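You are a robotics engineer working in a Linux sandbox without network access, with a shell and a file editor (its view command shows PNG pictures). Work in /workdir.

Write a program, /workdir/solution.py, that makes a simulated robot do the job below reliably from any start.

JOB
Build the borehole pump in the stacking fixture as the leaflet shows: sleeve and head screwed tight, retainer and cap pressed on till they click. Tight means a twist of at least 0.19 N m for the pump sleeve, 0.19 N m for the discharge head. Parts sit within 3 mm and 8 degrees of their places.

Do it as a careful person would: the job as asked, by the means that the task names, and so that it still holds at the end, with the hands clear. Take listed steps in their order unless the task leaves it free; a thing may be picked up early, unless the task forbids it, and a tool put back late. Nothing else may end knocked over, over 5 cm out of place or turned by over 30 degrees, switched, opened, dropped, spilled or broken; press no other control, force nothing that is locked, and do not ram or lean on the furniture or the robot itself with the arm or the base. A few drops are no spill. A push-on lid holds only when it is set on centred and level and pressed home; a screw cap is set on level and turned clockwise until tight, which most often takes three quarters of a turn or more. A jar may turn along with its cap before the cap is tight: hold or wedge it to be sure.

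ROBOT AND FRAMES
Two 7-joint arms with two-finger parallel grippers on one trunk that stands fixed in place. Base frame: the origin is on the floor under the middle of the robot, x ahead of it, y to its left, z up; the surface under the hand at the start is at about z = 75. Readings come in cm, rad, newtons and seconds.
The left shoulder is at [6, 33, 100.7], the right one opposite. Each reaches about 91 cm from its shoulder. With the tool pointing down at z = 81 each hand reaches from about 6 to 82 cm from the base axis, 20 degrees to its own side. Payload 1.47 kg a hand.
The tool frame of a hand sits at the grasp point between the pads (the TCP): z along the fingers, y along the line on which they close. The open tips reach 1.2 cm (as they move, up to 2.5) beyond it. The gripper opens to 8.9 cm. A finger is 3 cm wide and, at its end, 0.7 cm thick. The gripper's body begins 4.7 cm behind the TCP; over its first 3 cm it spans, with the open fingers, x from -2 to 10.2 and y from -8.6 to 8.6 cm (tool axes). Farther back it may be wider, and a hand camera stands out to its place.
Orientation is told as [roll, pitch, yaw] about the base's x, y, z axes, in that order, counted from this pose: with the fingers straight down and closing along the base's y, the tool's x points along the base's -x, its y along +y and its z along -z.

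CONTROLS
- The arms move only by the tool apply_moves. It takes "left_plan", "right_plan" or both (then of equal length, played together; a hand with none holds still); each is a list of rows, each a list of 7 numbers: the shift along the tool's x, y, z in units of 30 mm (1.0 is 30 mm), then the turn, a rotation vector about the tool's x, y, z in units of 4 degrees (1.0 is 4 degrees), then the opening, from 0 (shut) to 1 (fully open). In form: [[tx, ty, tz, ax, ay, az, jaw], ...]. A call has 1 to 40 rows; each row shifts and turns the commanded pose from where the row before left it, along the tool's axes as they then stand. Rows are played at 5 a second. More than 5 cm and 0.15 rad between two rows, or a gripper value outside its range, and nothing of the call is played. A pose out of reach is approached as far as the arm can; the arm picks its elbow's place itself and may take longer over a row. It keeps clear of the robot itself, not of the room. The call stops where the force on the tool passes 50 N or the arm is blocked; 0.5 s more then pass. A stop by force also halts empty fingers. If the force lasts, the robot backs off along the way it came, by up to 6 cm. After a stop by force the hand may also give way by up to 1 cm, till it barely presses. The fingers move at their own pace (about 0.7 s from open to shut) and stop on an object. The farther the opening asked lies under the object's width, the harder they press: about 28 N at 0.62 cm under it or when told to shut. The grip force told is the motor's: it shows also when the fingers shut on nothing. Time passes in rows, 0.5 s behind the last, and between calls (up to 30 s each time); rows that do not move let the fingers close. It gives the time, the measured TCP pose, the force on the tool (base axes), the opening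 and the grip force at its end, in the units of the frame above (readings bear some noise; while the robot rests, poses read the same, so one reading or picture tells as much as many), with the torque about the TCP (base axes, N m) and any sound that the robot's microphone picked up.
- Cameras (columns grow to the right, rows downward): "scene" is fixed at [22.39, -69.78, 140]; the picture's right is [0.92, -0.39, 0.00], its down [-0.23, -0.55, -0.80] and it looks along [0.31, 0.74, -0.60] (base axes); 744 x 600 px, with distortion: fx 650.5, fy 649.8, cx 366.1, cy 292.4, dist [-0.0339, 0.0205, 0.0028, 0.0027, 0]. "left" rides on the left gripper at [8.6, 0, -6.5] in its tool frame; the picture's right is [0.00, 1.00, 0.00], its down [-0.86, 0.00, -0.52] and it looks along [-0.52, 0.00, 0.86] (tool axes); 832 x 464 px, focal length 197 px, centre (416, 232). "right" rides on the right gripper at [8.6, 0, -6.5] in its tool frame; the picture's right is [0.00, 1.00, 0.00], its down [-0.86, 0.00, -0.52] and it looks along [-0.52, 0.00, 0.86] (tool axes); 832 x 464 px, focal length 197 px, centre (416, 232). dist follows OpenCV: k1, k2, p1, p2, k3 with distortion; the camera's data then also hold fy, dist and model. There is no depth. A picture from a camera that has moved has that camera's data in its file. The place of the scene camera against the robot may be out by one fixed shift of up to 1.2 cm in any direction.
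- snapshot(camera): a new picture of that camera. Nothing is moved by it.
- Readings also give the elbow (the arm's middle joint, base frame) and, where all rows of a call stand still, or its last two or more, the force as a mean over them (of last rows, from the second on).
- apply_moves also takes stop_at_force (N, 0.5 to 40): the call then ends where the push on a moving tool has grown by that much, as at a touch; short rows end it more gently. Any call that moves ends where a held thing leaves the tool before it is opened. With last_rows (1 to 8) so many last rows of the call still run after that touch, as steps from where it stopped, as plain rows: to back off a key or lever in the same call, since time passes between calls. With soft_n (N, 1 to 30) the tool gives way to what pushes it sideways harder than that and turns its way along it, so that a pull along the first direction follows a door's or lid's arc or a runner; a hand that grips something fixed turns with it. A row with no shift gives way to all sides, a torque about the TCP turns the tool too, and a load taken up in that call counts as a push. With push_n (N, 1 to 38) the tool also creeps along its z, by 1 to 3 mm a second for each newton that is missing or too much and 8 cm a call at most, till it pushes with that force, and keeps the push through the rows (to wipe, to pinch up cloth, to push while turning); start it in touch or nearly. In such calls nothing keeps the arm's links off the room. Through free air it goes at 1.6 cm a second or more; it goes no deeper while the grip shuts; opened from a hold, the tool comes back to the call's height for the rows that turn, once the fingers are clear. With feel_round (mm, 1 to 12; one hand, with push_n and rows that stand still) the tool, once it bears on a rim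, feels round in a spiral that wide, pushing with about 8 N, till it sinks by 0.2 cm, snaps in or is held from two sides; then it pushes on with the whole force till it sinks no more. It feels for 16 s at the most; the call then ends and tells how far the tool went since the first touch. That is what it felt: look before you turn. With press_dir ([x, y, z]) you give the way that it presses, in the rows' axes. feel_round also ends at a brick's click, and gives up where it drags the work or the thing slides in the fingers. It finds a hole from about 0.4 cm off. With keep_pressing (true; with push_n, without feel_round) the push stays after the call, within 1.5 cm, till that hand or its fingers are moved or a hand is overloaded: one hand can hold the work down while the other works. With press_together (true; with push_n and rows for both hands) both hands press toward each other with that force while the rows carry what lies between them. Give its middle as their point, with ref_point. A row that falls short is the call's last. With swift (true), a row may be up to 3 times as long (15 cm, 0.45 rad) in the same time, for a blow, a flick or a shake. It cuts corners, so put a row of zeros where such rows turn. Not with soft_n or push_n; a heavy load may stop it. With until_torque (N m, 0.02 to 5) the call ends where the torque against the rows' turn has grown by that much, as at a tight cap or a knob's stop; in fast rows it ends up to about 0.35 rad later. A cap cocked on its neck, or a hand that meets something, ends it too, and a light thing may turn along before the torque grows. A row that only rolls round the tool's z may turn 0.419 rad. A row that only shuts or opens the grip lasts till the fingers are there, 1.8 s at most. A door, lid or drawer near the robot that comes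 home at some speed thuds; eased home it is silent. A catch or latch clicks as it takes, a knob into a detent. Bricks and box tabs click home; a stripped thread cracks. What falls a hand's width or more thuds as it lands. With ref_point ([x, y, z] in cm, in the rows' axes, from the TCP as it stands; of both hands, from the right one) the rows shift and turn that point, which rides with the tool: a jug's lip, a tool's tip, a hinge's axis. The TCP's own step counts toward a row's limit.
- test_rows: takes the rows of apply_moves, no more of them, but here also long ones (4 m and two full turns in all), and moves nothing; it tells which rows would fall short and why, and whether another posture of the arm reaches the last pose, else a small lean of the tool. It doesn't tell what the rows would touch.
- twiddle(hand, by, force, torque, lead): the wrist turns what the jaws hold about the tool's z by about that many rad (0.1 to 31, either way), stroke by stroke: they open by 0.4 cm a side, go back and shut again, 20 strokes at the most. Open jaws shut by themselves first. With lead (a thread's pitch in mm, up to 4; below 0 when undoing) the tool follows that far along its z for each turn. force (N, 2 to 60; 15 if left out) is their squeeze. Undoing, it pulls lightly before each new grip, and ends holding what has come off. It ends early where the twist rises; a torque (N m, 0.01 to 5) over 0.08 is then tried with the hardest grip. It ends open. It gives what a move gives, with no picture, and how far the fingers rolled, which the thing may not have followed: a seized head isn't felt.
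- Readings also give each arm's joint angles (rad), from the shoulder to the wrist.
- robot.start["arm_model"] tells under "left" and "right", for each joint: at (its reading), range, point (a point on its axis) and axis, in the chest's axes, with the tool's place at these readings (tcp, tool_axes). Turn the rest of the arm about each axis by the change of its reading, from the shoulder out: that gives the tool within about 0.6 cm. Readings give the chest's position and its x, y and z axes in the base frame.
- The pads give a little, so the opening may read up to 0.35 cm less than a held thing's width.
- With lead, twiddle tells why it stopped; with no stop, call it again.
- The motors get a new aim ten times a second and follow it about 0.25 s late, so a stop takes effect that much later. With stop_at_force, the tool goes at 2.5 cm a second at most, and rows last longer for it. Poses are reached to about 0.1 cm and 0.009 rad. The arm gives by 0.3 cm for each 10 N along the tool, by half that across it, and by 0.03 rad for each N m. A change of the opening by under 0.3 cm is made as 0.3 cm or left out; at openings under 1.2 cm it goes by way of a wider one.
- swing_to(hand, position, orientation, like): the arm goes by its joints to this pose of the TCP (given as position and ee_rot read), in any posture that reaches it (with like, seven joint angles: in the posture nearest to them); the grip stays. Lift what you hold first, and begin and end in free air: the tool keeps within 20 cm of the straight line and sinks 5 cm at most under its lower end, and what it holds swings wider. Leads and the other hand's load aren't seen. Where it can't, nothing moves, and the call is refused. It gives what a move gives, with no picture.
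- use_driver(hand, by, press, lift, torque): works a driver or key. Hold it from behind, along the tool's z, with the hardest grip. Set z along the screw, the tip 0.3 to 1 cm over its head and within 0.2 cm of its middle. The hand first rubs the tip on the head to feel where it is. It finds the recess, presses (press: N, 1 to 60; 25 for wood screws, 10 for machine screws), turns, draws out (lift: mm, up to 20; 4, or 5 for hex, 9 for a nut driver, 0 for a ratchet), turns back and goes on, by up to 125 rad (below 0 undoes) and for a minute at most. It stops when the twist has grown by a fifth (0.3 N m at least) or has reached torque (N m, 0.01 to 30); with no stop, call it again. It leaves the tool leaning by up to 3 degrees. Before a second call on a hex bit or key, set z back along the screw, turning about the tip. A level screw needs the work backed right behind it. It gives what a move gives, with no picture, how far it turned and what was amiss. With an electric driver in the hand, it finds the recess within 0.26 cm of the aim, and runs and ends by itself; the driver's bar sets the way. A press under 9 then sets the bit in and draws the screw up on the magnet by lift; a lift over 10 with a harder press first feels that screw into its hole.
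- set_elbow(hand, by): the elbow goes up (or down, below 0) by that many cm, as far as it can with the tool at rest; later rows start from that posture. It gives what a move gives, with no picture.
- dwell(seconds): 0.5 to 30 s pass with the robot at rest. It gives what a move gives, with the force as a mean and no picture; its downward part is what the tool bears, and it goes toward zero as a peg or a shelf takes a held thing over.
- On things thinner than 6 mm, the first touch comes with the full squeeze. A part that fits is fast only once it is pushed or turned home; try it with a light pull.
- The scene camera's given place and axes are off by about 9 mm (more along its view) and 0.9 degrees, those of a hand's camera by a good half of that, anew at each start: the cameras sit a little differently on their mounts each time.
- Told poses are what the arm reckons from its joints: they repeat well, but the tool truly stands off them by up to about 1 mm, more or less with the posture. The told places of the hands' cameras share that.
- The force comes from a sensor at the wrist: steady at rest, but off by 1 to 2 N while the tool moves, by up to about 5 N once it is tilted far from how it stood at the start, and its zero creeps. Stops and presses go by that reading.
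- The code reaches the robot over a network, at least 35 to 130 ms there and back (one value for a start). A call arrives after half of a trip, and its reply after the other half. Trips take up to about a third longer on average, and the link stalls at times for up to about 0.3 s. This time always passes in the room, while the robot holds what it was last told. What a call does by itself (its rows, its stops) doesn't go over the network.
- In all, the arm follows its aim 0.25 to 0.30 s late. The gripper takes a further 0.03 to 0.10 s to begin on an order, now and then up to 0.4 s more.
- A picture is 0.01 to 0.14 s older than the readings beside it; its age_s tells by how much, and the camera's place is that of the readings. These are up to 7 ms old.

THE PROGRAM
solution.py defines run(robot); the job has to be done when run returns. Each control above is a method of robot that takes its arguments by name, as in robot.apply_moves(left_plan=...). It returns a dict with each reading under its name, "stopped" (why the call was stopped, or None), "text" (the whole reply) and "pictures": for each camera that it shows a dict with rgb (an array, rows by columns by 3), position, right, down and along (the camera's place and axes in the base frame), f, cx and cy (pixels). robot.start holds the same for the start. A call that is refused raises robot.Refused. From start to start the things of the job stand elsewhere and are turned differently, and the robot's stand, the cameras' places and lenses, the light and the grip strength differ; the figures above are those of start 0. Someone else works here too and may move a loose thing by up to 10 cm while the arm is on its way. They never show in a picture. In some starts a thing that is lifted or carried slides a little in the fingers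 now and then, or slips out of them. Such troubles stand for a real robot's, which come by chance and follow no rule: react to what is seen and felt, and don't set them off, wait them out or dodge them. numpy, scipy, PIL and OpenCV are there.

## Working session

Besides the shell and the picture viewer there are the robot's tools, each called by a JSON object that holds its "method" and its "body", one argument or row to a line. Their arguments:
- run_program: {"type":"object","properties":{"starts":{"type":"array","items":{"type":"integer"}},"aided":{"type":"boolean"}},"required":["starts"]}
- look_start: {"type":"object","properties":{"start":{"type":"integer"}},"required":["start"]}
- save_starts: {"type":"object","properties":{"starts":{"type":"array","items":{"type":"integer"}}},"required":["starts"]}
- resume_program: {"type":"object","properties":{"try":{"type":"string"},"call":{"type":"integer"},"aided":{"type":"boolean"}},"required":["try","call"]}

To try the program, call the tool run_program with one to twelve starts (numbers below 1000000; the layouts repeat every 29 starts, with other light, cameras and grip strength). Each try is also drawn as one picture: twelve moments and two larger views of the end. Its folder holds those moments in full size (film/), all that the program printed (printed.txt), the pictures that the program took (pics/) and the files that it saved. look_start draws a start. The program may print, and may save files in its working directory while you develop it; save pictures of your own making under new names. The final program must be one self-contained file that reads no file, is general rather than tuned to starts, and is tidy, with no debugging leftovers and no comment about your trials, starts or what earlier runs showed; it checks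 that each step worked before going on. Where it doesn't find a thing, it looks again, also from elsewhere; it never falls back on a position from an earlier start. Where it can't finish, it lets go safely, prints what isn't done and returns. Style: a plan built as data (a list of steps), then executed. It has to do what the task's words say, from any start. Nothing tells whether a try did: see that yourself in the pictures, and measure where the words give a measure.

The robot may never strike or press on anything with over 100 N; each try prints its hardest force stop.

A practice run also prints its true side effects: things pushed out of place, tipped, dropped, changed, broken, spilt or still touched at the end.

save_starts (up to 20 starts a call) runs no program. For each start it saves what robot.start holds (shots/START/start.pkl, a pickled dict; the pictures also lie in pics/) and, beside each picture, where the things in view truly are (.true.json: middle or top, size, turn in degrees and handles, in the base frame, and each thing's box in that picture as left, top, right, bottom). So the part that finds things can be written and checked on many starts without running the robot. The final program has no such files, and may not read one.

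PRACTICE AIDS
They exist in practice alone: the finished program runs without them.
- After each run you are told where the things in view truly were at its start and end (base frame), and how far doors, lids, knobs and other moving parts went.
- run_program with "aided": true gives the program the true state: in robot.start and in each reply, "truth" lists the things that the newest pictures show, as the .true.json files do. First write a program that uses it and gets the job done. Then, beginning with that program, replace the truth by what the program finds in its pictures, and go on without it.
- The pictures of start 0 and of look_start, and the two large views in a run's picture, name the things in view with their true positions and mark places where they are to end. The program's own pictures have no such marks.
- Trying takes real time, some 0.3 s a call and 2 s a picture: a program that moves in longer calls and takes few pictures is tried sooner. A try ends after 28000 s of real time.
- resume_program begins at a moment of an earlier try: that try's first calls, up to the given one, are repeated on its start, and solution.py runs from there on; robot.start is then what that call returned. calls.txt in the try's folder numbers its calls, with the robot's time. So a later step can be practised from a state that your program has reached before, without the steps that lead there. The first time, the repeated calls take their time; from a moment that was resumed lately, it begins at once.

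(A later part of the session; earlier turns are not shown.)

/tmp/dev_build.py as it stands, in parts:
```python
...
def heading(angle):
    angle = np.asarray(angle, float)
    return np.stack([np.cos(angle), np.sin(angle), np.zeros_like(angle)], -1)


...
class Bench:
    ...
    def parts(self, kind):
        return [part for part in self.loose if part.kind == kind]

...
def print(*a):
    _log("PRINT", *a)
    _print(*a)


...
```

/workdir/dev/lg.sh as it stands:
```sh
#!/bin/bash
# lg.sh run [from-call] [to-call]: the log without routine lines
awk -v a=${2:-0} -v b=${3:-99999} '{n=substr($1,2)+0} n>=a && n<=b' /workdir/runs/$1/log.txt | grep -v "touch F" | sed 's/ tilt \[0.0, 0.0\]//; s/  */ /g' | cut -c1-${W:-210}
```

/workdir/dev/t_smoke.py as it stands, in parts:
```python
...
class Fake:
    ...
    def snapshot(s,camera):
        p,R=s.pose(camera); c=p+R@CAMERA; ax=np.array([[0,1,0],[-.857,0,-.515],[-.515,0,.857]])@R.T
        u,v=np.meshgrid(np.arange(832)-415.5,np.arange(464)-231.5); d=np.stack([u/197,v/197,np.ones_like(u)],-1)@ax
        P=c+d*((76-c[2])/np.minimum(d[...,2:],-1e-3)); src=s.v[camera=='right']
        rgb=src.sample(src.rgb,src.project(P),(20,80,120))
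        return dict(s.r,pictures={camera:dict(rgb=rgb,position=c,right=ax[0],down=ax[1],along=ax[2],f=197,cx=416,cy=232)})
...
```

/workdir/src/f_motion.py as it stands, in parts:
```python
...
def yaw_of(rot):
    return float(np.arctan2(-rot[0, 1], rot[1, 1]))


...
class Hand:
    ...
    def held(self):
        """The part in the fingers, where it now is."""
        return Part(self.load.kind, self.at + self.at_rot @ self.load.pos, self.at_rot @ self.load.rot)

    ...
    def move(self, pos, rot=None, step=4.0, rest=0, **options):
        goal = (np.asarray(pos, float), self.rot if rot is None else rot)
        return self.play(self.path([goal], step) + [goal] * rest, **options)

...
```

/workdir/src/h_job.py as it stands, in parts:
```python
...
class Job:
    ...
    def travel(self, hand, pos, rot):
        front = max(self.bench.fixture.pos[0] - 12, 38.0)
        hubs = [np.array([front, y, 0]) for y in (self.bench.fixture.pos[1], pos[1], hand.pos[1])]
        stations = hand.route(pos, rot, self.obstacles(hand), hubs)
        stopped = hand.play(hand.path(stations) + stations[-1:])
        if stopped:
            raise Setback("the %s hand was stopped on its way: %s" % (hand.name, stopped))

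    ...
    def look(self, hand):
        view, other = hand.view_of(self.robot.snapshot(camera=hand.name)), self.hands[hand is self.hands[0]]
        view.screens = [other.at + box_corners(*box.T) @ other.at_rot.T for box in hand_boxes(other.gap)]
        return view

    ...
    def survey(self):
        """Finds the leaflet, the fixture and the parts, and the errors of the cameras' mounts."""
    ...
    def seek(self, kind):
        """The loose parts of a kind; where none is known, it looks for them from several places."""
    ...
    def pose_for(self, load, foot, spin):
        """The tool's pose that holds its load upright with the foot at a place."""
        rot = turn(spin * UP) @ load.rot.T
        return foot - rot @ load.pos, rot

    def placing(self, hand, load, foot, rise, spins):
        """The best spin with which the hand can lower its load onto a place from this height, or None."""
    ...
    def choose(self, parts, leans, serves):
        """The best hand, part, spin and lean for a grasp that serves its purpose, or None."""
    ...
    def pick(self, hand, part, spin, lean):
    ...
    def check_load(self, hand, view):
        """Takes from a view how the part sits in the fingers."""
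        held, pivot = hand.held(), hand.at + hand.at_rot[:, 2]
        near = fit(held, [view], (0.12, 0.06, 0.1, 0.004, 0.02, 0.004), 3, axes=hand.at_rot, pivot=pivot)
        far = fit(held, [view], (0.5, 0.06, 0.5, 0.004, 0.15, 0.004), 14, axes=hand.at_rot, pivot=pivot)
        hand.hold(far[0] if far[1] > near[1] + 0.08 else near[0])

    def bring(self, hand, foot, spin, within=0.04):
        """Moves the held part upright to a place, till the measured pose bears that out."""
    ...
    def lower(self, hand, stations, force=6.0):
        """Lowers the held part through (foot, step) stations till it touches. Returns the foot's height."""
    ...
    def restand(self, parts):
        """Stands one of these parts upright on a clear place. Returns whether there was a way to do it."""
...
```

```bash
cd /workdir && cat src/f_motion.py src/g_bench.py dev/z_debug.py build.sh
```

```text
# ---------------------------------------------------------------- arms and clearance

class Trouble(Exception):
    """A step cannot be finished."""


class Setback(Exception):
    """Something did not go as planned; the step can be tried again."""


def attitude(yaw, lean=0.0):
    """Tool axes: pointing down, leant toward the camera's side by lean, then turned about the vertical."""
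    return turn(yaw * UP) @ turn([0, -lean, 0]) @ TOOL_DOWN


def yaw_of(rot):
    return float(np.arctan2(-rot[0, 1], rot[1, 1]))


class Chain:
    """The kinematics of one arm."""

    def __init__(self, start, name):
        model = start["arm_model"][name]
        axes, origin = np.array(start["chest axes"]), np.array(start["chest position"])
        self.zero, self.range = np.array(model["at"]), np.array(model["range"])
        self.points, self.axes = np.array(model["point"]) @ axes + origin, np.array(model["axis"]) @ axes
        self.axes /= np.linalg.norm(self.axes, axis=1, keepdims=True)
        self.tcp = np.array(model["tcp"]) @ axes + origin
        self.rot = Rotation.from_matrix((np.array(model["tool_axes"]) @ axes).T).as_matrix()
        self.side = 1 if name == "left" else -1

    def forward(self, joints):
        rot, shift, points, axes = np.eye(3), np.zeros(3), [], []
        for point, axis, angle in zip(self.points, self.axes, joints - self.zero):
            points.append(rot @ point + shift)
            axes.append(rot @ axis)
            step = turn(axis * angle)
            shift, rot = shift + rot @ (point - step @ point), rot @ step
        return rot @ self.tcp + shift, rot @ self.rot, np.array(points), np.array(axes)

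    def bearing(self, pos):
        return float(np.arctan2(*(pos - self.points[0])[1::-1]))

    def twist(self, pos, rot):
        """The tool's yaw against the arm's bearing, from 0 to 2 pi; the wrist cannot pass through 0."""
        return (yaw_of(rot) - self.bearing(pos)) % (2 * np.pi)

    def solve(self, pos, rot, ease=0.2):
        """Joint angles for a pose, with the elbow up, or None where the pose is not well within reach."""
        joints = np.array([-self.side * self.bearing(pos), 0.1, 0, 1.8, 0, 1.2,
                           self.side * (self.twist(pos, rot) - np.pi)])
        for _ in range(40):
            at, at_rot, points, axes = self.forward(joints)
            error = np.r_[(pos - at) / 30, cv2.Rodrigues(rot @ at_rot.T)[0].ravel()]
            if np.abs(error).max() < 2e-3:
                margins = np.minimum(joints - self.range[:, 0], self.range[:, 1] - joints)
                return joints if margins.min() > ease and joints[3] > 2.5 * ease else None
            jacobian = np.vstack([np.cross(axes, at - points).T / 30, axes.T]) * [1, 1, 0.5, 1, 1, 1, 1]
            step = jacobian.T @ np.linalg.solve(jacobian @ jacobian.T + 2e-3 * np.eye(6), error)
            joints = joints + step * [1, 1, 0.5, 1, 1, 1, 1] * min(1, 0.4 / np.abs(step).max())
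        return None


HAND_BODY = np.array([((-2.4, -5.2, -7.5), (2.4, 5.2, -4.65)), ((-3.1, -5.2, -11), (3.1, 5.2, -7.5)),
                      ((-3.8, -5.2, -15), (3.8, 5.2, -11)), ((-5.8, -2.6, -11.7), (-3, 2.6, -7.5)),
                      ((7.2, -1.5, -8.8), (10.2, 1.5, -4.9)), ((3, -0.8, -12.6), (8, 0.8, -7.5)),
                      ((-4.5, -4.5, -21), (4.5, 4.5, -15)), ((-7, -7, -31), (7, 7, -21))])


def hand_boxes(gap):
    """The fingers, gripper, camera and wrist as boxes (low corner, high corner) in the tool's frame."""
    half, tip = gap / 2, tip_reach(gap)
    boxes = list(HAND_BODY)
    for low, high in (((-1.5, half, tip - 3.9), (1.5, half + 0.75, tip)),
                      ((-1.0, half, tip - 3.9), (1.0, half + 1.4, tip - 0.9)),
                      ((-1.4, max(half - 1.2, 0.9), tip - 5.7), (1.4, half + 2.6, tip - 3.9)),
                      ((-1.0, 0.9, -8.5), (1.0, min(half + 5.0, 8.6), tip - 5.7))):
        boxes += [(low, high), ((low[0], -high[1], low[2]), (high[0], -low[1], high[2]))]
    return np.array(boxes)


def box_distances(points, boxes):
    """Signed distance from each point to the nearest box."""
    beyond = np.maximum(boxes[:, None, 0] - points, points - boxes[:, None, 1])
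    return (np.linalg.norm(np.maximum(beyond, 0), axis=-1) + np.minimum(beyond.max(-1), 0)).min(0)


def clearance(pos, rot, boxes, obstacles):
    """The least distance between boxes that ride with the tool and the obstacle points."""
    local = (obstacles - pos) @ rot
    near = local[np.all((local > boxes[:, 0].min(0) - 4) & (local < boxes[:, 1].max(0) + 4), axis=1)]
    return min(4.0, float(box_distances(near, boxes).min())) if len(near) else 4.0


def lowest(pos, rot, boxes):
    return float(pos[2] + np.minimum(boxes[:, 0] * rot[2], boxes[:, 1] * rot[2]).sum(1).min())


class Hand:
    """One arm with its gripper and camera. pos and rot are the commanded pose, at and at_rot the measured one."""

    def __init__(self, robot, name):
        self.robot, self.name, self.chain = robot, name, Chain(robot.start, name)
        self.mount = np.zeros(6)
        self.load = None    # the part in the fingers, with its pose in the tool's frame
        self.load_gap = 0   # the fingers' gap on that part
        self.lost = None    # a part that has slipped out, where it was last
        self.note(robot.start)
        self.pos, self.rot, self.opening = self.at, self.at_rot, FULL_GAP

    def note(self, reply):
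        self.reply = reply
        self.at = np.array(reply[self.name + "_position"], float)
        self.at_rot = Rotation.from_euler("xyz", reply[self.name + "_ee_rot"]).as_matrix() @ TOOL_DOWN
        self.gap, self.joints = reply[self.name + "_finger_gap"], np.array(reply[self.name + "_joint angles"])
        self.force = np.array(reply.get(self.name + "_mean force") or reply[self.name + "_force"], float)
        return reply

    def rest_here(self):
        self.pos, self.rot = self.at, self.at_rot

    def view_of(self, reply):
        return View(reply["pictures"][self.name], self.at, self.at_rot, self.gap, self.mount)

    def held(self):
        """The part in the fingers, where it now is."""
        return Part(self.load.kind, self.at + self.at_rot @ self.load.pos, self.at_rot @ self.load.rot)

    def hold(self, part):
        self.load = Part(part.kind, (part.pos - self.at) @ self.at_rot, self.at_rot.T @ part.rot)

    def boxes(self):
        boxes = hand_boxes(max(self.gap, self.opening))
        return boxes if self.load is None else np.vstack([boxes, self.load.boxes()])

    def play(self, poses, **options):
        """Plays one row for each pose. Returns why the robot stopped, or None."""
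        for first in range(0, len(poses), 40):
            stations = [(self.pos, self.rot)] + poses[first:first + 40]
            rows = [[*((p1 - p0) @ r0 / 3.0), *(np.degrees(rotvec_of(r0.T @ r1)) / 4), self.opening / FULL_GAP]
                    for (p0, r0), (p1, r1) in zip(stations, stations[1:])]
            reply = self.note(self.robot.apply_moves(**{self.name + "_plan": np.array(rows).tolist()}, **options))
            self.pos, self.rot = stations[-1]
            stopped = reply["stopped"] or ("it fell short" if np.linalg.norm(self.at - self.pos) > 1.0 else None)
            if stopped and "on the row's line" in reply["text"]:
                self.pos, self.rot = self.nearest(stations)
            elif stopped:
                self.rest_here()
            if np.linalg.norm(self.at - self.pos) > 0.4 or np.linalg.norm(rotvec_of(self.at_rot.T @ self.rot)) > 0.025:
                self.rest_here()
            if self.load is not None:
                self.feel_load(stopped or "")
            if stopped:
                return stopped
        return None

    def feel_load(self, stopped):
        """Notes from the fingers whether the load has slipped out, or down to its narrower end."""
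        size = KINDS[self.load.kind]
        if "left the tool" in stopped or self.gap < 0.7 * self.load_gap:
            self.lost, self.load = self.held(), None
            raise Setback("the %s slipped out of the fingers" % self.lost.kind)
        if self.gap < 0.9 * self.load_gap:
            self.load.pos = self.load.world(-max(size.height - size.low - 1.0, 0) * UP)
            self.load_gap = self.gap
            raise Setback("the %s slid down in the fingers" % self.load.kind)

    def nearest(self, stations):
        """The pose on a way that is nearest to where the tool stands."""
        poses = []
        for (p0, _), (p1, r1) in zip(stations, stations[1:]):
            share = np.clip((self.at - p0) @ (p1 - p0) / max((p1 - p0) @ (p1 - p0), 1e-9), 0, 1)
            poses.append((p0 + share * (p1 - p0), r1))
        return min(poses, key=lambda pose: np.linalg.norm(pose[0] - self.at))

    def line(self, start, end, step=4.0):
        """Poses along a straight way, turning the way round that the wrist allows."""
        (p0, r0), (p1, r1) = start, end
        yaw0, yaw1 = yaw_of(r0), yaw_of(r1)
        swing = self.chain.twist(p1, r1) - self.chain.twist(p0, r0) + self.chain.bearing(p1) - self.chain.bearing(p0)
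        if abs(swing) > 6.0 and np.linalg.norm(p1 - p0) < 6:
            swing = wrap(swing)
        rest = turn(-yaw0 * UP) @ r0
        tilt = rotvec_of(turn(-yaw1 * UP) @ r1 @ rest.T)
        count = int(max(np.linalg.norm(p1 - p0) / step, np.hypot(swing, np.linalg.norm(tilt)) / 0.14)) + 1
        return [(p0 + s * (p1 - p0), turn((yaw0 + s * swing) * UP) @ turn(s * tilt) @ rest)
                for s in np.linspace(0, 1, count + 1)[1:]]

    def path(self, goals, step=4.0):
        stations = [(self.pos, self.rot)] + list(goals)
        return [pose for a, b in zip(stations, stations[1:]) for pose in self.line(a, b, step)]

    def move(self, pos, rot=None, step=4.0, rest=0, **options):
        goal = (np.asarray(pos, float), self.rot if rot is None else rot)
        return self.play(self.path([goal], step) + [goal] * rest, **options)

    def grip(self, opening):
        self.opening = float(np.clip(opening, 0, FULL_GAP))
        return self.play([(self.pos, self.rot)] * 2)

    def unwind(self):
        """Rolls the wrist away from the end of its range."""
        way = self.chain.side * np.sign(self.joints[6])
        self.play([(self.pos, self.rot @ turn([0, 0, way * angle])) for angle in (0.3, 0.6, 0.9)])

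    def raise_elbow(self):
        """Brings the arm back to its plain posture, if it has strayed from it."""
        joints = self.chain.solve(self.pos, self.rot)
        if joints is None or abs(self.joints[2] - joints[2]) < 0.5:
            return
        try:
            self.note(self.robot.swing_to(hand=self.name, position=self.pos.tolist(), like=joints.tolist(),
                                          orientation=Rotation.from_matrix(self.rot @ TOOL_DOWN).as_euler("xyz").tolist()))
        except self.robot.Refused:
            return
        self.rest_here()

    def reaches(self, pos, rot, obstacles):
        """Whether the arm reaches a pose with its wrist at ease and its forearm clear."""
        joints = self.chain.solve(pos, rot) if abs(self.chain.twist(pos, rot) - np.pi) < 2.5 else None
        if joints is None or joints[5] < 0.3 or joints[3] > 2.85:
            return False
        elbow, wrist = self.chain.forward(joints)[2][[3, 5]]
        shares = np.clip((obstacles - elbow) @ (wrist - elbow) / np.sum((wrist - elbow) ** 2), 0, 1)
        return np.linalg.norm(obstacles - elbow - np.outer(shares, wrist - elbow), axis=1).min() > 8.0

    def ceiling(self, pos, rot):
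        """How high the tool can rise straight up from a pose."""
        height = pos[2]
        while height < BENCH_Z + 38 and self.chain.solve(np.r_[pos[:2], height + 4], rot) is not None:
            height += 2.5
        return height

    def route(self, pos, rot, obstacles, hubs):
        """Stations of a free way to a pose: up, across and down, if need be by way of a hub."""
        boxes, ends = self.boxes(), [(self.pos, self.rot), (pos, rot)]
        tops = [self.ceiling(*end) for end in ends]
        detours = [[]] + [[(hub, r) for r in rots] for rots in ([rot], [self.rot], [self.rot, rot]) for hub in hubs]
        best, best_margin = None, -np.inf
        for vias in detours:
            for height in np.arange(min(self.pos[2], pos[2]), BENCH_Z + 39, 2.5):
                first, last = [(np.r_[p[:2], np.clip(height, p[2], top)], r) for (p, r), top in zip(ends, tops)]
                stations = [first] + [(np.r_[p[:2], height], r) for p, r in vias] + [last]
                way = [first] + [pose for a, b in zip(stations, stations[1:]) for pose in self.line(a, b, 2.0)]
                margin = 4.0
                for p, r in way:
                    if margin > best_margin:
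                        margin = min(margin, clearance(p, r, boxes, obstacles), lowest(p, r, boxes) - BENCH_Z - 4)
                if margin > best_margin and all(self.chain.solve(*pose, 0.1) is not None for pose in way[2:-1:3]):
                    best, best_margin = stations + ends[1:], margin
                if best_margin > 1.5:
                    return best
        if best_margin < 0.3:
            raise Trouble("there is no free way for the %s hand" % self.name)
        return best


# ---------------------------------------------------------------- what is known of the bench

class Bench:
    """The leaflet, the fixture with what is built in it, and the loose parts."""

    def __init__(self, leaflet, fixture):
        self.leaflet, self.fixture = leaflet, fixture
        self.loose, self.built, self.block = [], [], None
        sheet = box_corners(np.linspace(-LEAFLET_WIDTH / 2, LEAFLET_WIDTH / 2, 36), np.linspace(0, LEAFLET_SLANT, 26), [0])
        back = heading(leaflet.yaw)
        face = leaflet.points(sheet[:, 0], sheet[:, 1])
        prop = face + np.outer(19 * (1 - sheet[:, 1] / LEAFLET_SLANT), back)
        plate = fixture.world(box_corners(np.linspace(-5.5, 5.5, 12), np.linspace(-6.5, 6.5, 14), [1.3]))
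        shelf = fixture.pos + box_corners(np.linspace(27, 45, 7), np.linspace(-70, 70, 48), [58])
        self.fixed = np.vstack([face, prop[::2], plate, fixture.surface(), shelf])

    def parts(self, kind):
        return [part for part in self.loose if part.kind == kind]

    def others(self, part=None):
        """The things that stand on the bench besides this part."""
        things = self.loose + [self.block] * (self.block is not None)
        return [other for other in things if part is None or np.linalg.norm(other.middle - part.middle) > 0.01]

    def surroundings(self, without=None):
        return np.vstack([self.fixed] + [part.surface() for part in self.others(without)])

    def stack(self):
        return np.vstack([self.fixture.surface()] + [part.surface() for part in self.built])

    def obstacles(self, without=None):
        return np.vstack([self.surroundings(without), self.stack()])

    def top(self):
        return float(self.stack()[:, 2].max())

    def last(self, kind):
        return [part for part in [self.fixture] + self.built if part.kind == kind][-1]

    def blockers(self, part=None):
        return [other for other in self.built + self.others(part) if other is not part]

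    def add(self, part):
        self.loose.append(part)
        if part.kind == "shaft" and part.upright:
            self.block = Part("block", part.pos - SHAFT_IN_BLOCK * UP)

    def sight(self, part, views, spread=0.6, reach=6):
        """Fits a part that rests on the bench to the views. Returns it with the share of edges borne out."""
        if part.kind == "shaft" and part.upright:
            spreads = (spread, spread, 0, 0.01, 0.01, 0)
        else:
            spreads = (spread, spread, 0, 0, 0, 0 if part.upright else 0.1)
        near = [other for other in self.built + [self.block] if other is not None]
        return fit(part, views, spreads, reach, near)

    def candidates(self, finder, kind, count):
        """Places where the views may show a part of this kind, as (merit, part)."""
        found = []
        for spot, score, yaw in finder.find(kind, count):
            if score > 0.25:
                part = Part(kind, spot + SHAFT_IN_BLOCK * (kind == "shaft") * UP) if yaw is None \
                    else Part.lying(kind, spot, yaw)
                views = sorted(finder.views, key=lambda view: -view.worth(part.surface()))[:2]
                part, support = self.sight(part, views, reach=3)
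                found.append((score + support, part))
        return found

    def search(self, views, kinds, around=None, least=1.27):
        """Looks for parts of these kinds in the views, and notes those that it finds."""
        low, high = self.fixture.pos - [25, 58, 0], self.fixture.pos + [32, 58, 0]
        if around is not None:
            low, high = np.maximum(low, around - 16), np.minimum(high, around + 16)
        if not views or (high - low)[:2].min() < 4:
            return
        finder, wanted = Finder(views, low, high, [self.leaflet.corners()]), list(kinds)
        plate = self.fixture.world(box_corners((-5.5, 5.5), (-6.5, 6.5), (0, 1)))
        for _ in range(2):
            finder.explain(plate, *[hull for part in [self.fixture] + self.built + self.others() for hull in part.hulls()])
            found = [one for kind in set(wanted) for one in self.candidates(finder, kind, wanted.count(kind) + 2)]
            for merit, part in sorted(found, key=lambda one: -one[0]):
                if merit > least and part.kind in wanted and self.vacant(part):
                    wanted.remove(part.kind)
                    self.add(part)
            if len(wanted) == len(kinds):
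                break

    def vacant(self, part):
        """Whether no known thing is in this part's place."""
        taken = np.vstack([self.fixed[self.fixed[:, 2] < BENCH_Z + 3]] + [p.surface() for p in self.others()])
        return np.linalg.norm(taken[:, :2] - part.middle[:2], axis=1).min() > 0.6 * KINDS[part.kind].radius + 0.2

    def refresh(self, view):
        """Notes which loose parts have left their places, and looks for them nearby."""
        for part in list(self.loose):
            body = self.block if part.kind == "shaft" and part.upright else part
            pixels = view.project(body.middle + 0.8 * (body.surface() - body.middle))
            seen = view.sample(view.free_mask(4), pixels) > 0.99
            if seen.mean() > 0.6 and np.linalg.norm(part.pos - view.camera()[0]) < 45 \
                    and view.sample(view.colours["bench"], pixels)[seen].mean() > 0.7:
                self.loose.remove(part)
                if body is self.block:
                    self.block = None
                self.search([view], [part.kind], part.pos)


# ================================================================ development only
import pickle as _pickle, time as _time, traceback as _traceback
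_LOG = []
_REPLIES = []
_NOW = [0, 0.0]


def _r(v, n=2):
    return np.round(np.asarray(v, float), n).tolist()


def _log(*a):
    _LOG.append("[%d %.0fs] " % tuple(_NOW) + " ".join(str(x) for x in a))


class _Robot:
    def __init__(self, robot):
        self._robot, self.start, self.Refused = robot, robot.start, robot.Refused
        self._keep("start", {}, robot.start)

    def _keep(self, name, kw, reply):
        r = dict(reply)
        r["pictures"] = {c: {k: v for k, v in p.items() if k != "rgb"} for c, p in (reply.get("pictures") or {}).items()}
        _REPLIES.append((name, kw, r))

    def __getattr__(self, name):
        def call(**kw):
            _NOW[0] += 1
            try:
                reply = getattr(self._robot, name)(**kw)
            except self.Refused as e:
                _log("REFUSED", name, e)
                _REPLIES.append((name, kw, str(e)))
                raise
            _NOW[1] = reply.get("time_s", _NOW[1])
            self._keep(name, kw, reply)
            extra = [l for l in reply["text"].split("\n") if l and not l.startswith(("left_", "right_", "chest", "time_s", "truth")) and "joints allow" not in l]
            extra = [l.split("; the commanded")[0].replace("the force on the tool changed by as much as was asked", "touch") for l in extra]
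            if name != "snapshot" and (reply.get("stopped") or extra):
                h = kw.get("hand") or ("left" if "left_plan" in kw else "right")
                _log("  <%s>" % name, " | ".join(extra)[:330], "F", reply.get(h + "_force"), "T", reply.get(h + "_torque"))
            return reply
        return call


def _trace(owner, name, show):
    inner = getattr(owner, name) if not isinstance(owner, dict) else owner[name]

    def wrapped(*a, **k):
        out = inner(*a, **k)
        try:
            text = show(out, *a, **k)
            if text:
                _log(text)
        except Exception as e:
            _log("trace error", name, repr(e))
        return out
    if isinstance(owner, dict):
        owner[name] = wrapped
    else:
        setattr(owner, name, wrapped)


def _tilt(rot):
    return _r(np.degrees(rot[:2, 2]), 1)


_trace(globals(), "fit", lambda o, b, v, s, reach=6, *a, **k: not _QUIET and "    fit %s r%s sup %.2f at %s d %s tilt %s" % (
    b.kind, reach, o[1], _r(o[0].pos), _r(o[0].pos - b.pos), _tilt(o[0].rot)))
_trace(globals(), "calibrate", lambda o, m, f, v: "calib n%d %s fixture %s yaw %.3f sup %.2f" % (
    len(v), _r(m, 3), _r(o[0].pos), rotvec_of(o[0].rot)[2], o[1]))
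_trace(globals(), "foot_angle", lambda o, *a: "    foot_angle %.1f clarity %.2f" % (np.degrees(o[0]), o[1]))
_trace(globals(), "bore_angle", lambda o, *a: "    bore_angle %s" % (o,))
_trace(Bench, "search", lambda o, s, v, kinds, *a, **k: "search %s -> %s" % (
    kinds if len(kinds) < 5 else len(kinds), [(p.kind, _r(p.middle[:2], 1)) for p in s.loose if p.kind in kinds]))
_trace(Job, "choose", lambda o, *a: "choose " + ("None" if o is None else "%s %s %s spin %.0f lean %.2f" % (
    o[0].name, o[1].kind, _r(o[1].pos, 1), np.degrees(o[2]), o[3])))
_trace(Job, "close", lambda o, s, h, p: "  closed gap %.2f joints %s" % (h.gap, _r(h.joints, 1)))
_trace(Job, "sight_target", lambda o, s, h, *a: "  mouth-axis %s joints %s" % (_r(o - s.axis[h]), _r(h.joints, 1)))
_trace(Job, "lower", lambda o, s, h, *a: "  lowered to %.2f off axis %s F %s gap %.2f" % (
    o, _r((h.held().pos - s.axis[h])[:2]), _r(h.force, 1), h.gap))
_trace(Job, "build", lambda o, s, step: "BUILT %s at %s" % (step.kind, _r(s.bench.built[-1].pos - s.axis[s.active])))
_QUIET = []
_search = Bench.search


def _quiet_search(*a, **k):
    _QUIET.append(1)
    try:
        return _search(*a, **k)
    finally:
        _QUIET.pop()


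Bench.search = _quiet_search
_run, _print = run, print


def print(*a):
    _log("PRINT", *a)
    _print(*a)


def run(robot):
    t0 = _time.process_time()
    try:
        _run(_Robot(robot))
    except Exception:
        _log(_traceback.format_exc())
        _print(_traceback.format_exc()[-600:])
    _log("cpu %.0f s" % (_time.process_time() - t0))
    open("log.txt", "w").write("\n".join(_LOG) + "\n")
    _pickle.dump(_REPLIES, open("replies.pkl", "wb"))
#!/bin/bash
# usage: build.sh [final | extra dev files]
cd /workdir
if [ "$1" = final ]; then cat src/*.py > solution.py; else cat src/*.py dev/z_debug.py "$@" > solution.py; fi
python3 -c "import ast,sys; exec(compile(open('solution.py').read(),'solution.py','exec'),{'__name__':'x'})" && wc -l solution.py
```

```bash
cd /workdir && for s in 3 5 7 8; do echo "=== $s"; grep -n -A40 "BUILT bearing" runs/012_start$s/log.txt | cut -d: -f2- | sed 's/^[0-9]*-//' | grep -v "touch F" | sed 's/ tilt \[0.0, 0.0\]//; s/  */ /g' | grep -v "fit \|choose\|mouth" | cut -c1-260 | head -16; done
```

```text
=== 3
[224 429s] BUILT bearing at [0.01, -0.11, 16.2]
[231 444s] closed gap 5.45 joints [0.2, 0.3, -0.8, 2.5, 1.3, 1.1, -2.7]
[236 455s] lowered to 0.06 off axis [-5.03, -20.04] F [-1.1, -0.6, -3.6] gap 5.45
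[244 467s] closed gap 5.45 joints [0.0, -0.3, 0.4, 2.6, 0.1, 0.7, 0.0]
[252 485s] lowered to 6.21 off axis [0.0, 0.09] F [-0.8, 0.4, -1.8] gap 5.45
 18.326 | strokes: 7 F [-0.6, 0.2, -0.4] T [-0.05, -0.07, 0.01]
 0.349 | strokes: 2 | stopped: the twist at the wrist rose to the torque asked for F [-1.1, 0.1, -0.4] T [-0.03, -0.14, 0.01]
[257 571s] BUILT sleeve at [0.02, -0.02, 5.6]
[263 580s] closed gap 3.96 joints [-0.0, 0.4, 0.0, 2.0, -0.0, 0.7, -0.0]
[271 595s] lowered to 17.48 off axis [-0.02, -0.0] F [-0.8, 0.4, -1.9] gap 3.96
 18.326 | strokes: 7 F [-1.0, -0.1, -0.5] T [0.0, -0.14, 0.01]
 15.708 | strokes: 6 F [-1.1, 0.3, -0.3] T [-0.04, -0.13, 0.01]
 15.882 | strokes: 6 F [-1.0, 0.1, -0.1] T [-0.02, -0.13, 0.01]
 the head does not get tight
[274 785s] cpu 31 s
=== 5
[242 462s] BUILT bearing at [0.09, 0.04, 16.2]
[248 471s] closed gap 5.44 joints [0.1, 0.1, 0.3, 2.2, -0.1, 0.8, -0.1]
[257 490s] lowered to 6.04 off axis [0.0, 0.05] F [-0.1, -0.4, -2.6] gap 5.44
 18.675 | strokes: 7 F [0.1, -0.1, -0.1] T [0.02, 0.03, 0.01]
 0.017 | strokes: 2 | stopped: the twist at the wrist rose to the torque asked for F [0.2, -0.4, -0.1] T [0.07, 0.05, 0.01]
[262 577s] BUILT sleeve at [0.09, 0.04, 5.6]
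[269 591s] closed gap 4.00 joints [-0.1, 0.7, -0.1, 1.6, 0.1, 0.9, -0.2]
[276 603s] lowered to -0.02 off axis [-4.87, -19.98] F [0.0, 0.3, -2.6] gap 4.00
[285 621s] closed gap 3.96 joints [0.7, 1.1, 0.2, 0.8, -0.2, 1.2, 0.0]
[293 636s] lowered to 17.48 off axis [-0.06, -0.07] F [1.2, 0.0, -1.9] gap 3.96
 18.675 | strokes: 7 F [0.4, -0.1, 0.2] T [0.01, 0.05, 0.0]
 15.708 | strokes: 6 F [0.4, 0.2, -0.2] T [-0.03, 0.05, 0.0]
 15.708 | strokes: 6 F [0.4, 0.4, 0.2] T [-0.06, 0.07, 0.0]
 the head does not get tight
[296 825s] cpu 31 s
=== 7
[242 471s] BUILT bearing at [-0.0, -0.07, 16.2]
[249 485s] closed gap 5.40 joints [-0.4, -0.2, 0.5, 2.6, 0.1, 0.7, -0.0]
[258 505s] lowered to 6.11 off axis [0.14, -0.07] F [-1.8, 0.9, -3.3] gap 5.40
 18.326 | strokes: 7 F [-0.4, 0.3, -0.4] T [-0.05, -0.06, 0.02]
 0.454 | strokes: 2 | stopped: the twist at the wrist rose to the torque asked for F [-0.6, 0.2, -0.1] T [-0.05, -0.09, 0.01]
[263 591s] BUILT sleeve at [0.01, -0.07, 5.6]
[269 600s] closed gap 3.95 joints [0.1, 0.2, 0.2, 2.4, -0.1, 0.6, 0.2]
[275 611s] lowered to 17.96 off axis [-0.0, 0.03] F [-0.8, 0.4, -3.0] gap 3.95
 18.326 | strokes: 7 F [-0.9, 0.5, -0.1] T [-0.07, -0.13, 0.02]
 0.349 | strokes: 2 | stopped: the twist at the wrist rose to the torque asked for F [-0.8, 0.3, 0.2] T [-0.05, -0.12, 0.02]
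[280 699s] BUILT head at [0.01, -0.07, 17.5]
[286 710s] closed gap 1.20 joints [0.3, -0.3, -0.8, 2.8, -0.1, 0.7, -2.2]
[294 724s] lowered to 20.23 off axis [0.05, -0.03] F [-1.5, 0.5, 1.5] gap 1.20
[297 728s] lowered to 20.23 off axis [0.09, 0.06] F [-1.8, 0.1, 1.4] gap 1.20
=== 8
[225 423s] BUILT bearing at [-0.05, -0.05, 16.2]
[232 437s] closed gap 5.45 joints [-1.0, -0.8, 1.9, 2.8, -0.2, -0.2, 1.5]
[239 449s] lowered to 0.02 off axis [-5.16, -20.1] F [0.3, 0.1, -2.7] gap 5.45
[247 460s] closed gap 5.45 joints [0.0, 0.2, 0.5, 2.2, -0.1, 0.8, 0.1]
[255 479s] lowered to 6.10 off axis [-0.01, 0.1] F [1.2, -0.4, -2.1] gap 5.45
 18.5 | strokes: 7 F [-0.1, -0.4, -0.3] T [0.06, -0.02, -0.01]
 0.192 | strokes: 2 | stopped: the twist at the wrist rose to the torque asked for F [-0.2, -0.6, -0.2] T [0.09, -0.03, -0.01]
[260 564s] BUILT sleeve at [-0.11, -0.06, 5.6]
[266 572s] closed gap 4.00 joints [0.6, 0.5, 0.4, 2.0, -0.2, 0.8, 0.1]
[273 584s] lowered to 17.92 off axis [0.0, -0.01] F [0.8, -0.5, -1.9] gap 4.00
 18.5 | strokes: 7 F [0.0, -0.5, -0.1] T [0.07, 0.0, -0.01]
 0.175 | strokes: 2 | stopped: the twist at the wrist rose to the torque asked for F [-0.1, -0.6, -0.2] T [0.08, -0.01, -0.01]
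[278 672s] BUILT head at [-0.11, -0.06, 17.5]
```

```bash
cd /workdir
cat > dev/x_trial.py <<'E'

def _run(robot):
    job = Job(robot); job.survey()
    job.restand(job.seek("sleeve"))
    sleeve = job.bench.parts("sleeve")[0]
    foot = sleeve.pos + 11.9 * UP
    choice = job.choose(job.seek("head"), UPRIGHT_ONLY, lambda hand, load: job.placing(hand, load, foot, 4, SPINS) is not None)
    job.pick(*choice); hand = choice[0]
    spin = job.placing(hand, hand.load, foot, 4, SPINS)
    pos, rot = job.pose_for(hand.load, sleeve.pos + 15 * UP, spin)
    job.travel(hand, pos + 3.5 * heading(yaw_of(rot)), rot)
    view = job.look(hand); job.check_load(hand, view)
    fitted, support = fit(sleeve, [view], (0.3, 0.3, 0, 0, 0, 0), 6, [hand.held()])
    hand.move(*job.pose_for(hand.load, fitted.pos + 15 * UP, spin), step=1.5)
    job.bring(hand, fitted.pos + 13.9 * UP, spin)
    f0 = hand.force
    h = job.lower(hand, [(fitted.pos + 11.2 * UP, 0.12)], 5.0)
    t = [(x["centre"], x.get("tilt")) for x in job.robot.snapshot(camera=hand.name)["truth"] if "sleeve" in x["name"] or "head" in x["name"]]
    print("height %.2f" % h, t, "F0", f0, "F", hand.force)
    for up in (0.5, 0.5, 1.0, 2.0):
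        hand.move(hand.pos + up * UP, step=0.15, rest=3)
        print("up", round(hand.held().pos[2] - 75, 2), hand.force)
    t = [(x["centre"], x.get("tilt")) for x in job.robot.snapshot(camera=hand.name)["truth"] if "sleeve" in x["name"] or "head" in x["name"]]
    print(t)
E
./build.sh dev/x_trial.py
```

```text
1688 solution.py
```

{"method": "run_program", "body": {
  "starts": [3,8],
  "aided": true
}}

```text
start 3: the program ran to its end; ended at 139 s after 61 calls; force stops 0; side effects: bp head is still touched; picture: runs/015_start3/film.png
truly, at the start (base frame, cm): intake housing middle [21.3, 14.6, 77.8], turned 107.0 degrees; pump shaft middle [43.7, 19.8, 82.5], turned -122.0 degrees; stage impeller middle [37.4, 40.8, 76.2], turned -70.0 degrees; stage diffuser middle [47.7, -21.8, 76.2], turned 172.0 degrees; stage impeller middle [34.3, 26.0, 76.2], turned -104.0 degrees; stage diffuser middle [28.7, -3.8, 76.2], turned 175.0 degrees; stage impeller middle [51.9, 2.5, 76.2], turned -112.0 degrees; stage diffuser middle [39.1, -12.3, 76.2], turned -81.0 degrees; stage impeller middle [33.2, 7.7, 76.2], turned 175.0 degrees; stage diffuser middle [35.2, -23.5, 76.2], turned 148.0 degrees; top bearing middle [32.6, 16.9, 75.8], turned -49.0 degrees; valve poppet middle [32.3, -37.2, 76.8], turned 0.0 degrees; pump sleeve middle [43.9, -39.2, 77.7], turned 58.0 degrees; discharge head middle [58.6, -33.3, 77.5], turned -7.0 degrees; valve retainer middle [25.6, -11.4, 75.9], turned 179.0 degrees; outlet cap middle [26.8, -43.9, 75.6], turned 117.0 degrees
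truly, at the end (base frame, cm): intake housing middle [21.3, 14.6, 77.8], turned 107.0 degrees; pump shaft middle [43.7, 19.8, 82.5], turned -122.0 degrees; stage impeller middle [37.4, 40.8, 76.2], turned -70.0 degrees; stage diffuser middle [47.7, -21.8, 76.2], turned 172.0 degrees; stage impeller middle [34.3, 26.0, 76.2], turned -104.0 degrees; stage diffuser middle [28.7, -3.8, 76.2], turned 175.0 degrees; stage impeller middle [51.9, 2.5, 76.2], turned -112.0 degrees; stage diffuser middle [39.1, -12.3, 76.2], turned -81.0 degrees; stage impeller middle [33.2, 7.7, 76.2], turned 175.0 degrees; stage diffuser middle [35.2, -23.5, 76.2], turned 148.0 degrees; top bearing middle [32.6, 16.9, 75.8], turned -49.0 degrees; valve poppet middle [32.3, -37.2, 76.8], turned 0.0 degrees; pump sleeve middle [43.9, -33.9, 81.7], turned 0.0 degrees; discharge head middle [44.0, -34.0, 93.2], turned -7.0 degrees; valve retainer middle [25.6, -11.4, 75.9], turned 179.0 degrees; outlet cap middle [26.8, -43.9, 75.6], turned 117.0 degrees
height 11.89 [([43.9, -33.9, 81.7], 180), ([44.0, -34.0, 89.3], 0)] F0 [-0.3  0.1 -4.3] F [-0.6  0.2 -2.6]
up 12.31 [-0.23  0.22 -4.03]
up 12.87 [-0.75  0.39 -4.01]
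up 13.81 [-0.44  0.21 -4.1 ]
up 15.76 [-0.31  0.06 -3.92]
[([43.9, -33.9, 81.7], 180), ([44.0, -34.0, 93.2], 0)]

start 8: the program ran to its end; ended at 131 s after 61 calls; force stops 0; side effects: bp head is still touched; picture: runs/015_start8/film.png
truly, at the start (base frame, cm): intake housing middle [41.0, 48.2, 77.8], turned 103.0 degrees; pump shaft middle [55.2, 32.6, 82.5], turned -59.0 degrees; stage impeller middle [54.2, 45.6, 76.2], turned -75.0 degrees; stage diffuser middle [54.2, 24.1, 76.2], turned -98.0 degrees; stage impeller middle [65.0, 35.6, 76.2], turned 67.0 degrees; stage diffuser middle [57.9, -28.0, 76.2], turned -93.0 degrees; stage impeller middle [34.0, 28.8, 76.2], turned 66.0 degrees; stage diffuser middle [33.2, -10.7, 76.2], turned 133.0 degrees; stage impeller middle [42.9, 35.5, 76.2], turned 59.0 degrees; stage diffuser middle [54.4, -2.2, 76.2], turned 42.0 degrees; top bearing middle [34.6, 40.5, 75.8], turned 87.0 degrees; valve poppet middle [42.9, -34.8, 76.8], turned -95.0 degrees; pump sleeve middle [46.7, -15.2, 77.7], turned 164.0 degrees; discharge head middle [36.9, 10.8, 77.5], turned -166.0 degrees; valve retainer middle [61.4, -11.2, 75.9], turned 29.0 degrees; outlet cap middle [62.4, 19.5, 75.6], turned 32.0 degrees
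truly, at the end (base frame, cm): pump shaft middle [55.2, 32.6, 82.5], turned -59.0 degrees; stage impeller middle [54.2, 45.6, 76.2], turned -75.0 degrees; stage diffuser middle [54.2, 24.1, 76.2], turned -98.0 degrees; stage diffuser middle [57.9, -28.0, 76.2], turned -93.0 degrees; stage impeller middle [34.0, 28.8, 76.2], turned 66.0 degrees; stage diffuser middle [33.2, -10.7, 76.2], turned 133.0 degrees; stage impeller middle [42.9, 35.5, 76.2], turned 59.0 degrees; stage diffuser middle [54.4, -2.2, 76.2], turned 42.0 degrees; valve poppet middle [42.9, -34.8, 76.8], turned -95.0 degrees; pump sleeve middle [47.7, -14.1, 81.7], turned 30.0 degrees; discharge head middle [47.6, -14.1, 93.7], turned 164.0 degrees; valve retainer middle [61.4, -11.2, 75.9], turned 29.0 degrees; outlet cap middle [62.4, 19.5, 75.6], turned 32.0 degrees; shaft block middle [55.2, 32.6, 76.2], turned -59.0 degrees; leaflet middle [78.2, 8.2, 88.3], turned -87.0 degrees
height 12.39 [([47.8, -14.2, 81.7], 0), ([47.8, -14.1, 89.8], 0)] F0 [-0.2 -0.1 -3.6] F [ 0.2 -0.1 -2.3]
up 12.88 [-0.18 -0.04 -3.84]
up 13.33 [-0.17 -0.24 -3.66]
up 14.32 [-0.16 -0.2  -3.96]
up 16.25 [-0.15  0.12 -3.66]
[([47.7, -14.1, 81.7], 0), ([47.6, -14.1, 93.7], 1)]
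```

```bash
cd /workdir; grep -n "BUILT\|PRINT" runs/012_start2/log.txt | tail -6; n=$(grep "BUILT" runs/012_start2/log.txt | tail -2 | head -1 | sed 's/\[\([0-9]*\).*/\1/'); W=170 dev/lg.sh 012_start2 $n | head -60
```

```text
147:[279 418s] BUILT diffuser at [0.03, 0.03, 6.6]
159:[297 454s] BUILT impeller at [-0.01, -0.02, 9.0]
170:[315 487s] BUILT diffuser at [-0.01, -0.02, 9.0]
182:[332 522s] BUILT impeller at [0.03, 0.03, 11.4]
246:[459 688s] PRINT the diffuser does not come to rest on its seat
247:[459 688s] PRINT Not done: the diffuser could not be fitted
[315 487s] fit diffuser r5 sup 0.99 at [42.89, 5.05, 83.81] d [-0.08, -0.01, -0.19] tilt [0.5, -0.0]
[315 487s] BUILT diffuser at [-0.01, -0.02, 9.0]
[315 487s] choose right impeller [24.5, 23.3, 75.0] spin 255 lean 0.00
[318 497s] fit impeller r7 sup 0.90 at [24.48, 23.25, 75.0] d [0.01, -0.07, 0.0]
[321 501s] fit impeller r4 sup 0.74 at [24.48, 23.24, 75.0] d [0.0, -0.0, 0.0]
[321 501s] bore_angle 0.19034558133285662
[322 503s] closed gap 1.60 joints [0.8, 0.7, 0.5, 1.7, -0.4, 0.9, 0.2]
[325 507s] fit impeller r3 sup 0.86 at [41.21, 1.96, 94.34] d [0.0, 0.07, 0.02] tilt [0.3, -0.1]
[325 507s] fit impeller r14 sup 0.87 at [41.21, 1.97, 94.35] d [0.01, 0.08, 0.03] tilt [0.3, -0.2]
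[325 507s] mouth-axis [0.0, 0.0, 17.8] joints [0.3, 0.1, 0.5, 1.9, -0.0, 1.2, -0.3]
[329 519s] lowered to 11.44 off axis [0.01, -0.01] F [-0.1, 0.1, 0.8] gap 1.60
[332 522s] fit impeller r5 sup 0.89 at [42.9, 5.03, 86.44] d [-0.06, -0.03, 0.04] tilt [-0.2, 0.1]
[332 522s] BUILT impeller at [0.03, 0.03, 11.4]
[332 522s] choose right diffuser [33.8, -17.5, 75.0] spin 210 lean 0.00
[334 526s] fit diffuser r7 sup 0.77 at [33.67, -17.51, 75.0] d [-0.08, -0.04, 0.0]
[337 530s] fit diffuser r4 sup 0.75 at [33.67, -17.53, 75.0] d [-0.0, -0.01, 0.0]
[338 531s] closed gap 4.76 joints [0.2, -0.1, 0.4, 2.8, 0.1, 0.4, -0.1]
[341 535s] fit diffuser r3 sup 0.82 at [40.17, 2.4, 94.17] d [-0.09, -0.09, -0.08] tilt [-0.6, -0.3]
[341 535s] fit diffuser r14 sup 0.82 at [40.17, 2.39, 94.15] d [-0.1, -0.1, -0.1] tilt [-0.6, -0.3]
[341 535s] mouth-axis [0.0, 0.0, 17.8] joints [0.3, 0.1, 0.5, 1.9, -0.0, 1.1, 0.1]
[346 548s] lowered to 11.97 off axis [0.06, 0.04] F [-0.1, 0.2, 0.4] gap 4.76
[350 552s] lowered to 11.96 off axis [0.12, 0.15] F [-0.2, 0.1, 0.2] gap 4.76
[355 558s] lowered to 11.92 off axis [-0.02, 0.18] F [-0.4, 0.0, 0.3] gap 4.76
[359 563s] lowered to 11.95 off axis [0.02, 0.12] F [-0.1, 0.2, 0.5] gap 4.76
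[363 568s] lowered to 11.92 off axis [-0.01, 0.05] F [-0.2, 0.1, 0.5] gap 4.76
[367 574s] lowered to 11.93 off axis [0.14, -0.03] F [-0.2, 0.0, 0.5] gap 4.76
[372 579s] lowered to 11.93 off axis [-0.02, 0.01] F [-0.3, 0.0, 0.5] gap 4.76
[376 584s] lowered to 11.92 off axis [0.08, -0.06] F [0.0, 0.1, 0.5] gap 4.76
[380 589s] lowered to 11.92 off axis [0.21, 0.11] F [-0.2, 0.0, 0.0] gap 4.76
[385 595s] lowered to 11.92 off axis [-0.06, -0.12] F [0.0, 0.0, 0.6] gap 4.76
[390 601s] lowered to 11.92 off axis [-0.06, 0.12] F [0.0, -0.2, 0.9] gap 4.76
[395 607s] lowered to 11.94 off axis [-0.02, 0.02] F [-0.1, 0.0, 0.6] gap 4.76
[399 612s] lowered to 11.91 off axis [0.29, -0.01] F [-0.2, 0.2, 1.2] gap 4.76
[404 618s] lowered to 11.91 off axis [0.2, 0.12] F [-0.2, 0.1, 0.7] gap 4.76
[408 623s] lowered to 11.93 off axis [0.1, -0.16] F [0.0, -0.3, 0.8] gap 4.76
[412 628s] lowered to 11.92 off axis [-0.15, 0.0] F [0.0, -0.1, 1.0] gap 4.76
[417 634s] lowered to 11.92 off axis [0.13, 0.03] F [0.0, 0.1, 0.5] gap 4.76
[420 638s] lowered to 11.89 off axis [0.11, 0.29] F [-0.6, -0.7, 0.5] gap 4.76
[424 643s] lowered to 11.91 off axis [0.21, -0.05] F [0.1, 0.1, 0.6] gap 4.76
[429 649s] lowered to 11.93 off axis [0.09, -0.0] F [-0.1, -0.1, 0.6] gap 4.76
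[432 653s] lowered to 11.92 off axis [-0.11, 0.17] F [0.0, -0.1, 0.7] gap 4.76
[435 657s] lowered to 11.91 off axis [0.06, -0.06] F [-0.1, -0.2, 0.9] gap 4.76
[438 661s] lowered to 11.92 off axis [0.05, -0.17] F [-0.1, 0.0, 0.7] gap 4.76
[443 667s] lowered to 11.92 off axis [0.35, -0.17] F [0.1, 0.2, 0.6] gap 4.76
[446 671s] lowered to 11.88 off axis [0.05, 0.3] F [-0.3, -0.2, 0.6] gap 4.76
[450 676s] lowered to 11.91 off axis [0.16, -0.18] F [0.1, 0.3, 0.6] gap 4.76
[453 680s] lowered to 11.88 off axis [0.23, 0.25] F [-0.4, -0.7, 0.4] gap 4.76
[456 684s] lowered to 11.94 off axis [-0.16, 0.11] F [0.1, 0.0, 0.8] gap 4.76
[459 688s] PRINT the diffuser does not come to rest on its seat
[459 688s] PRINT Not done: the diffuser could not be fitted
[459 688s] cpu 23 s
```

```bash
cd /workdir && n=$(grep "BUILT" runs/012_start12/log.txt | tail -2 | head -1 | sed 's/\[\([0-9]*\).*/\1/'); W=170 dev/lg.sh 012_start12 $n | head -44
```

```text
[86 166s] fit shaft r5 sup 0.81 at [58.06, -0.2, 78.98] d [0.29, -0.09, -0.02] tilt [-0.6, 0.3]
[86 166s] BUILT shaft at [-0.21, -0.03, 4.0]
[86 166s] choose left impeller [52.3, 39.5, 75.0] spin 225 lean -0.52
[88 170s] fit impeller r7 sup 0.97 at [52.28, 39.71, 75.0] d [-0.01, 0.23, 0.0]
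[91 174s] fit impeller r4 sup 0.75 at [52.32, 39.74, 75.0] d [0.05, 0.03, 0.0]
[91 174s] bore_angle 0.2521872648749645
[92 176s] closed gap 1.61 joints [0.1, 0.2, -0.3, 2.5, -1.3, 0.3, 1.9]
[95 182s] fit impeller r3 sup 0.90 at [57.9, 3.02, 94.37] d [-0.06, -0.22, -0.04] tilt [-0.2, 0.5]
[95 182s] fit impeller r14 sup 0.89 at [57.9, 3.03, 94.35] d [-0.05, -0.21, -0.06] tilt [-0.2, 0.3]
[95 182s] mouth-axis [0.0, 0.0, 17.8] joints [0.8, 0.3, -0.5, 1.7, 0.8, 1.1, -1.6]
[100 191s] lowered to 16.04 off axis [-0.01, 0.03] F [0.1, -0.3, 0.4] gap 1.61
[105 197s] lowered to 16.04 off axis [0.11, -0.01] F [-0.2, -0.1, 0.1] gap 1.61
[110 204s] lowered to 16.03 off axis [0.0, -0.05] F [0.2, -0.1, -0.3] gap 1.61
[114 215s] lowered to 6.65 off axis [-0.09, -0.1] F [0.7, 0.3, 0.1] gap 1.61
[117 219s] fit impeller r5 sup 0.93 at [57.89, -0.21, 81.58] d [0.12, -0.11, -0.02] tilt [-0.1, -0.4]
[117 219s] BUILT impeller at [-0.21, -0.03, 6.6]
[117 219s] choose left diffuser [40.8, -5.8, 75.0] spin 90 lean -0.52
[119 222s] fit diffuser r7 sup 0.82 at [40.81, -5.74, 75.0] d [0.03, 0.02, 0.0]
[122 227s] fit diffuser r4 sup 0.81 at [40.87, -5.72, 75.0] d [0.05, 0.02, 0.0]
[123 228s] closed gap 4.80 joints [0.9, 0.4, -0.2, 2.2, 1.3, 0.4, -1.9]
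[126 233s] fit diffuser r3 sup 0.83 at [59.62, 2.75, 94.35] d [-0.03, 0.0, -0.09] tilt [-0.2, 0.2]
[126 233s] fit diffuser r14 sup 0.84 at [59.63, 2.76, 94.33] d [-0.02, 0.01, -0.1] tilt [-0.3, 0.0]
[126 233s] mouth-axis [0.0, 0.0, 17.8] joints [0.6, 0.6, -0.4, 1.3, 0.7, 1.5, -2.0]
[131 246s] lowered to 9.04 off axis [0.04, -0.04] F [0.0, -0.3, -0.8] gap 4.80
[135 250s] lowered to 8.92 off axis [0.12, 0.0] F [0.3, -0.1, -1.1] gap 4.80
[139 255s] lowered to 9.04 off axis [0.24, -0.13] F [0.2, -0.7, -0.5] gap 4.80
[144 260s] lowered to 9.07 off axis [0.12, -0.11] F [-0.1, -0.3, -0.7] gap 4.80
[148 265s] lowered to 7.58 off axis [0.18, 0.07] F [-0.4, -0.4, 0.2] gap 4.80
[152 270s] lowered to 7.45 off axis [0.24, 0.12] F [0.0, -0.4, -0.1] gap 4.80
[156 274s] lowered to 7.49 off axis [0.31, 0.06] F [-0.6, -0.5, -0.4] gap 4.80
[160 278s] lowered to 7.53 off axis [0.32, 0.09] F [-0.3, -0.7, -0.2] gap 4.80
[164 283s] lowered to 7.58 off axis [0.33, -0.08] F [0.0, -0.1, -0.3] gap 4.80
[168 287s] lowered to 7.56 off axis [0.27, -0.04] F [0.2, -0.3, -0.2] gap 4.80
[172 292s] lowered to 7.46 off axis [0.23, 0.13] F [-0.3, -0.2, -0.3] gap 4.80
[177 298s] lowered to 7.46 off axis [0.11, 0.21] F [0.3, -0.5, -0.5] gap 4.80
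[181 302s] lowered to 7.53 off axis [0.3, 0.18] F [-0.3, -0.5, -0.1] gap 4.80
[185 307s] lowered to 7.56 off axis [0.15, 0.02] F [0.5, -0.2, -0.3] gap 4.80
[189 312s] lowered to 7.51 off axis [0.28, 0.16] F [-0.2, -0.1, -0.7] gap 4.80
[194 317s] lowered to 7.52 off axis [0.1, 0.13] F [0.0, -0.4, -0.6] gap 4.80
[198 322s] lowered to 7.56 off axis [0.3, 0.2] F [0.1, -0.6, -0.5] gap 4.80
[202 326s] lowered to 7.59 off axis [0.07, 0.04] F [0.1, -0.3, -0.6] gap 4.80
[207 332s] lowered to 7.57 off axis [0.2, 0.28] F [0.1, -0.8, -0.5] gap 4.80
[212 338s] lowered to 7.58 off axis [0.27, -0.03] F [0.4, -0.2, -0.6] gap 4.80
[216 342s] lowered to 7.56 off axis [0.22, -0.07] F [-0.1, -0.3, -0.2] gap 4.80
```

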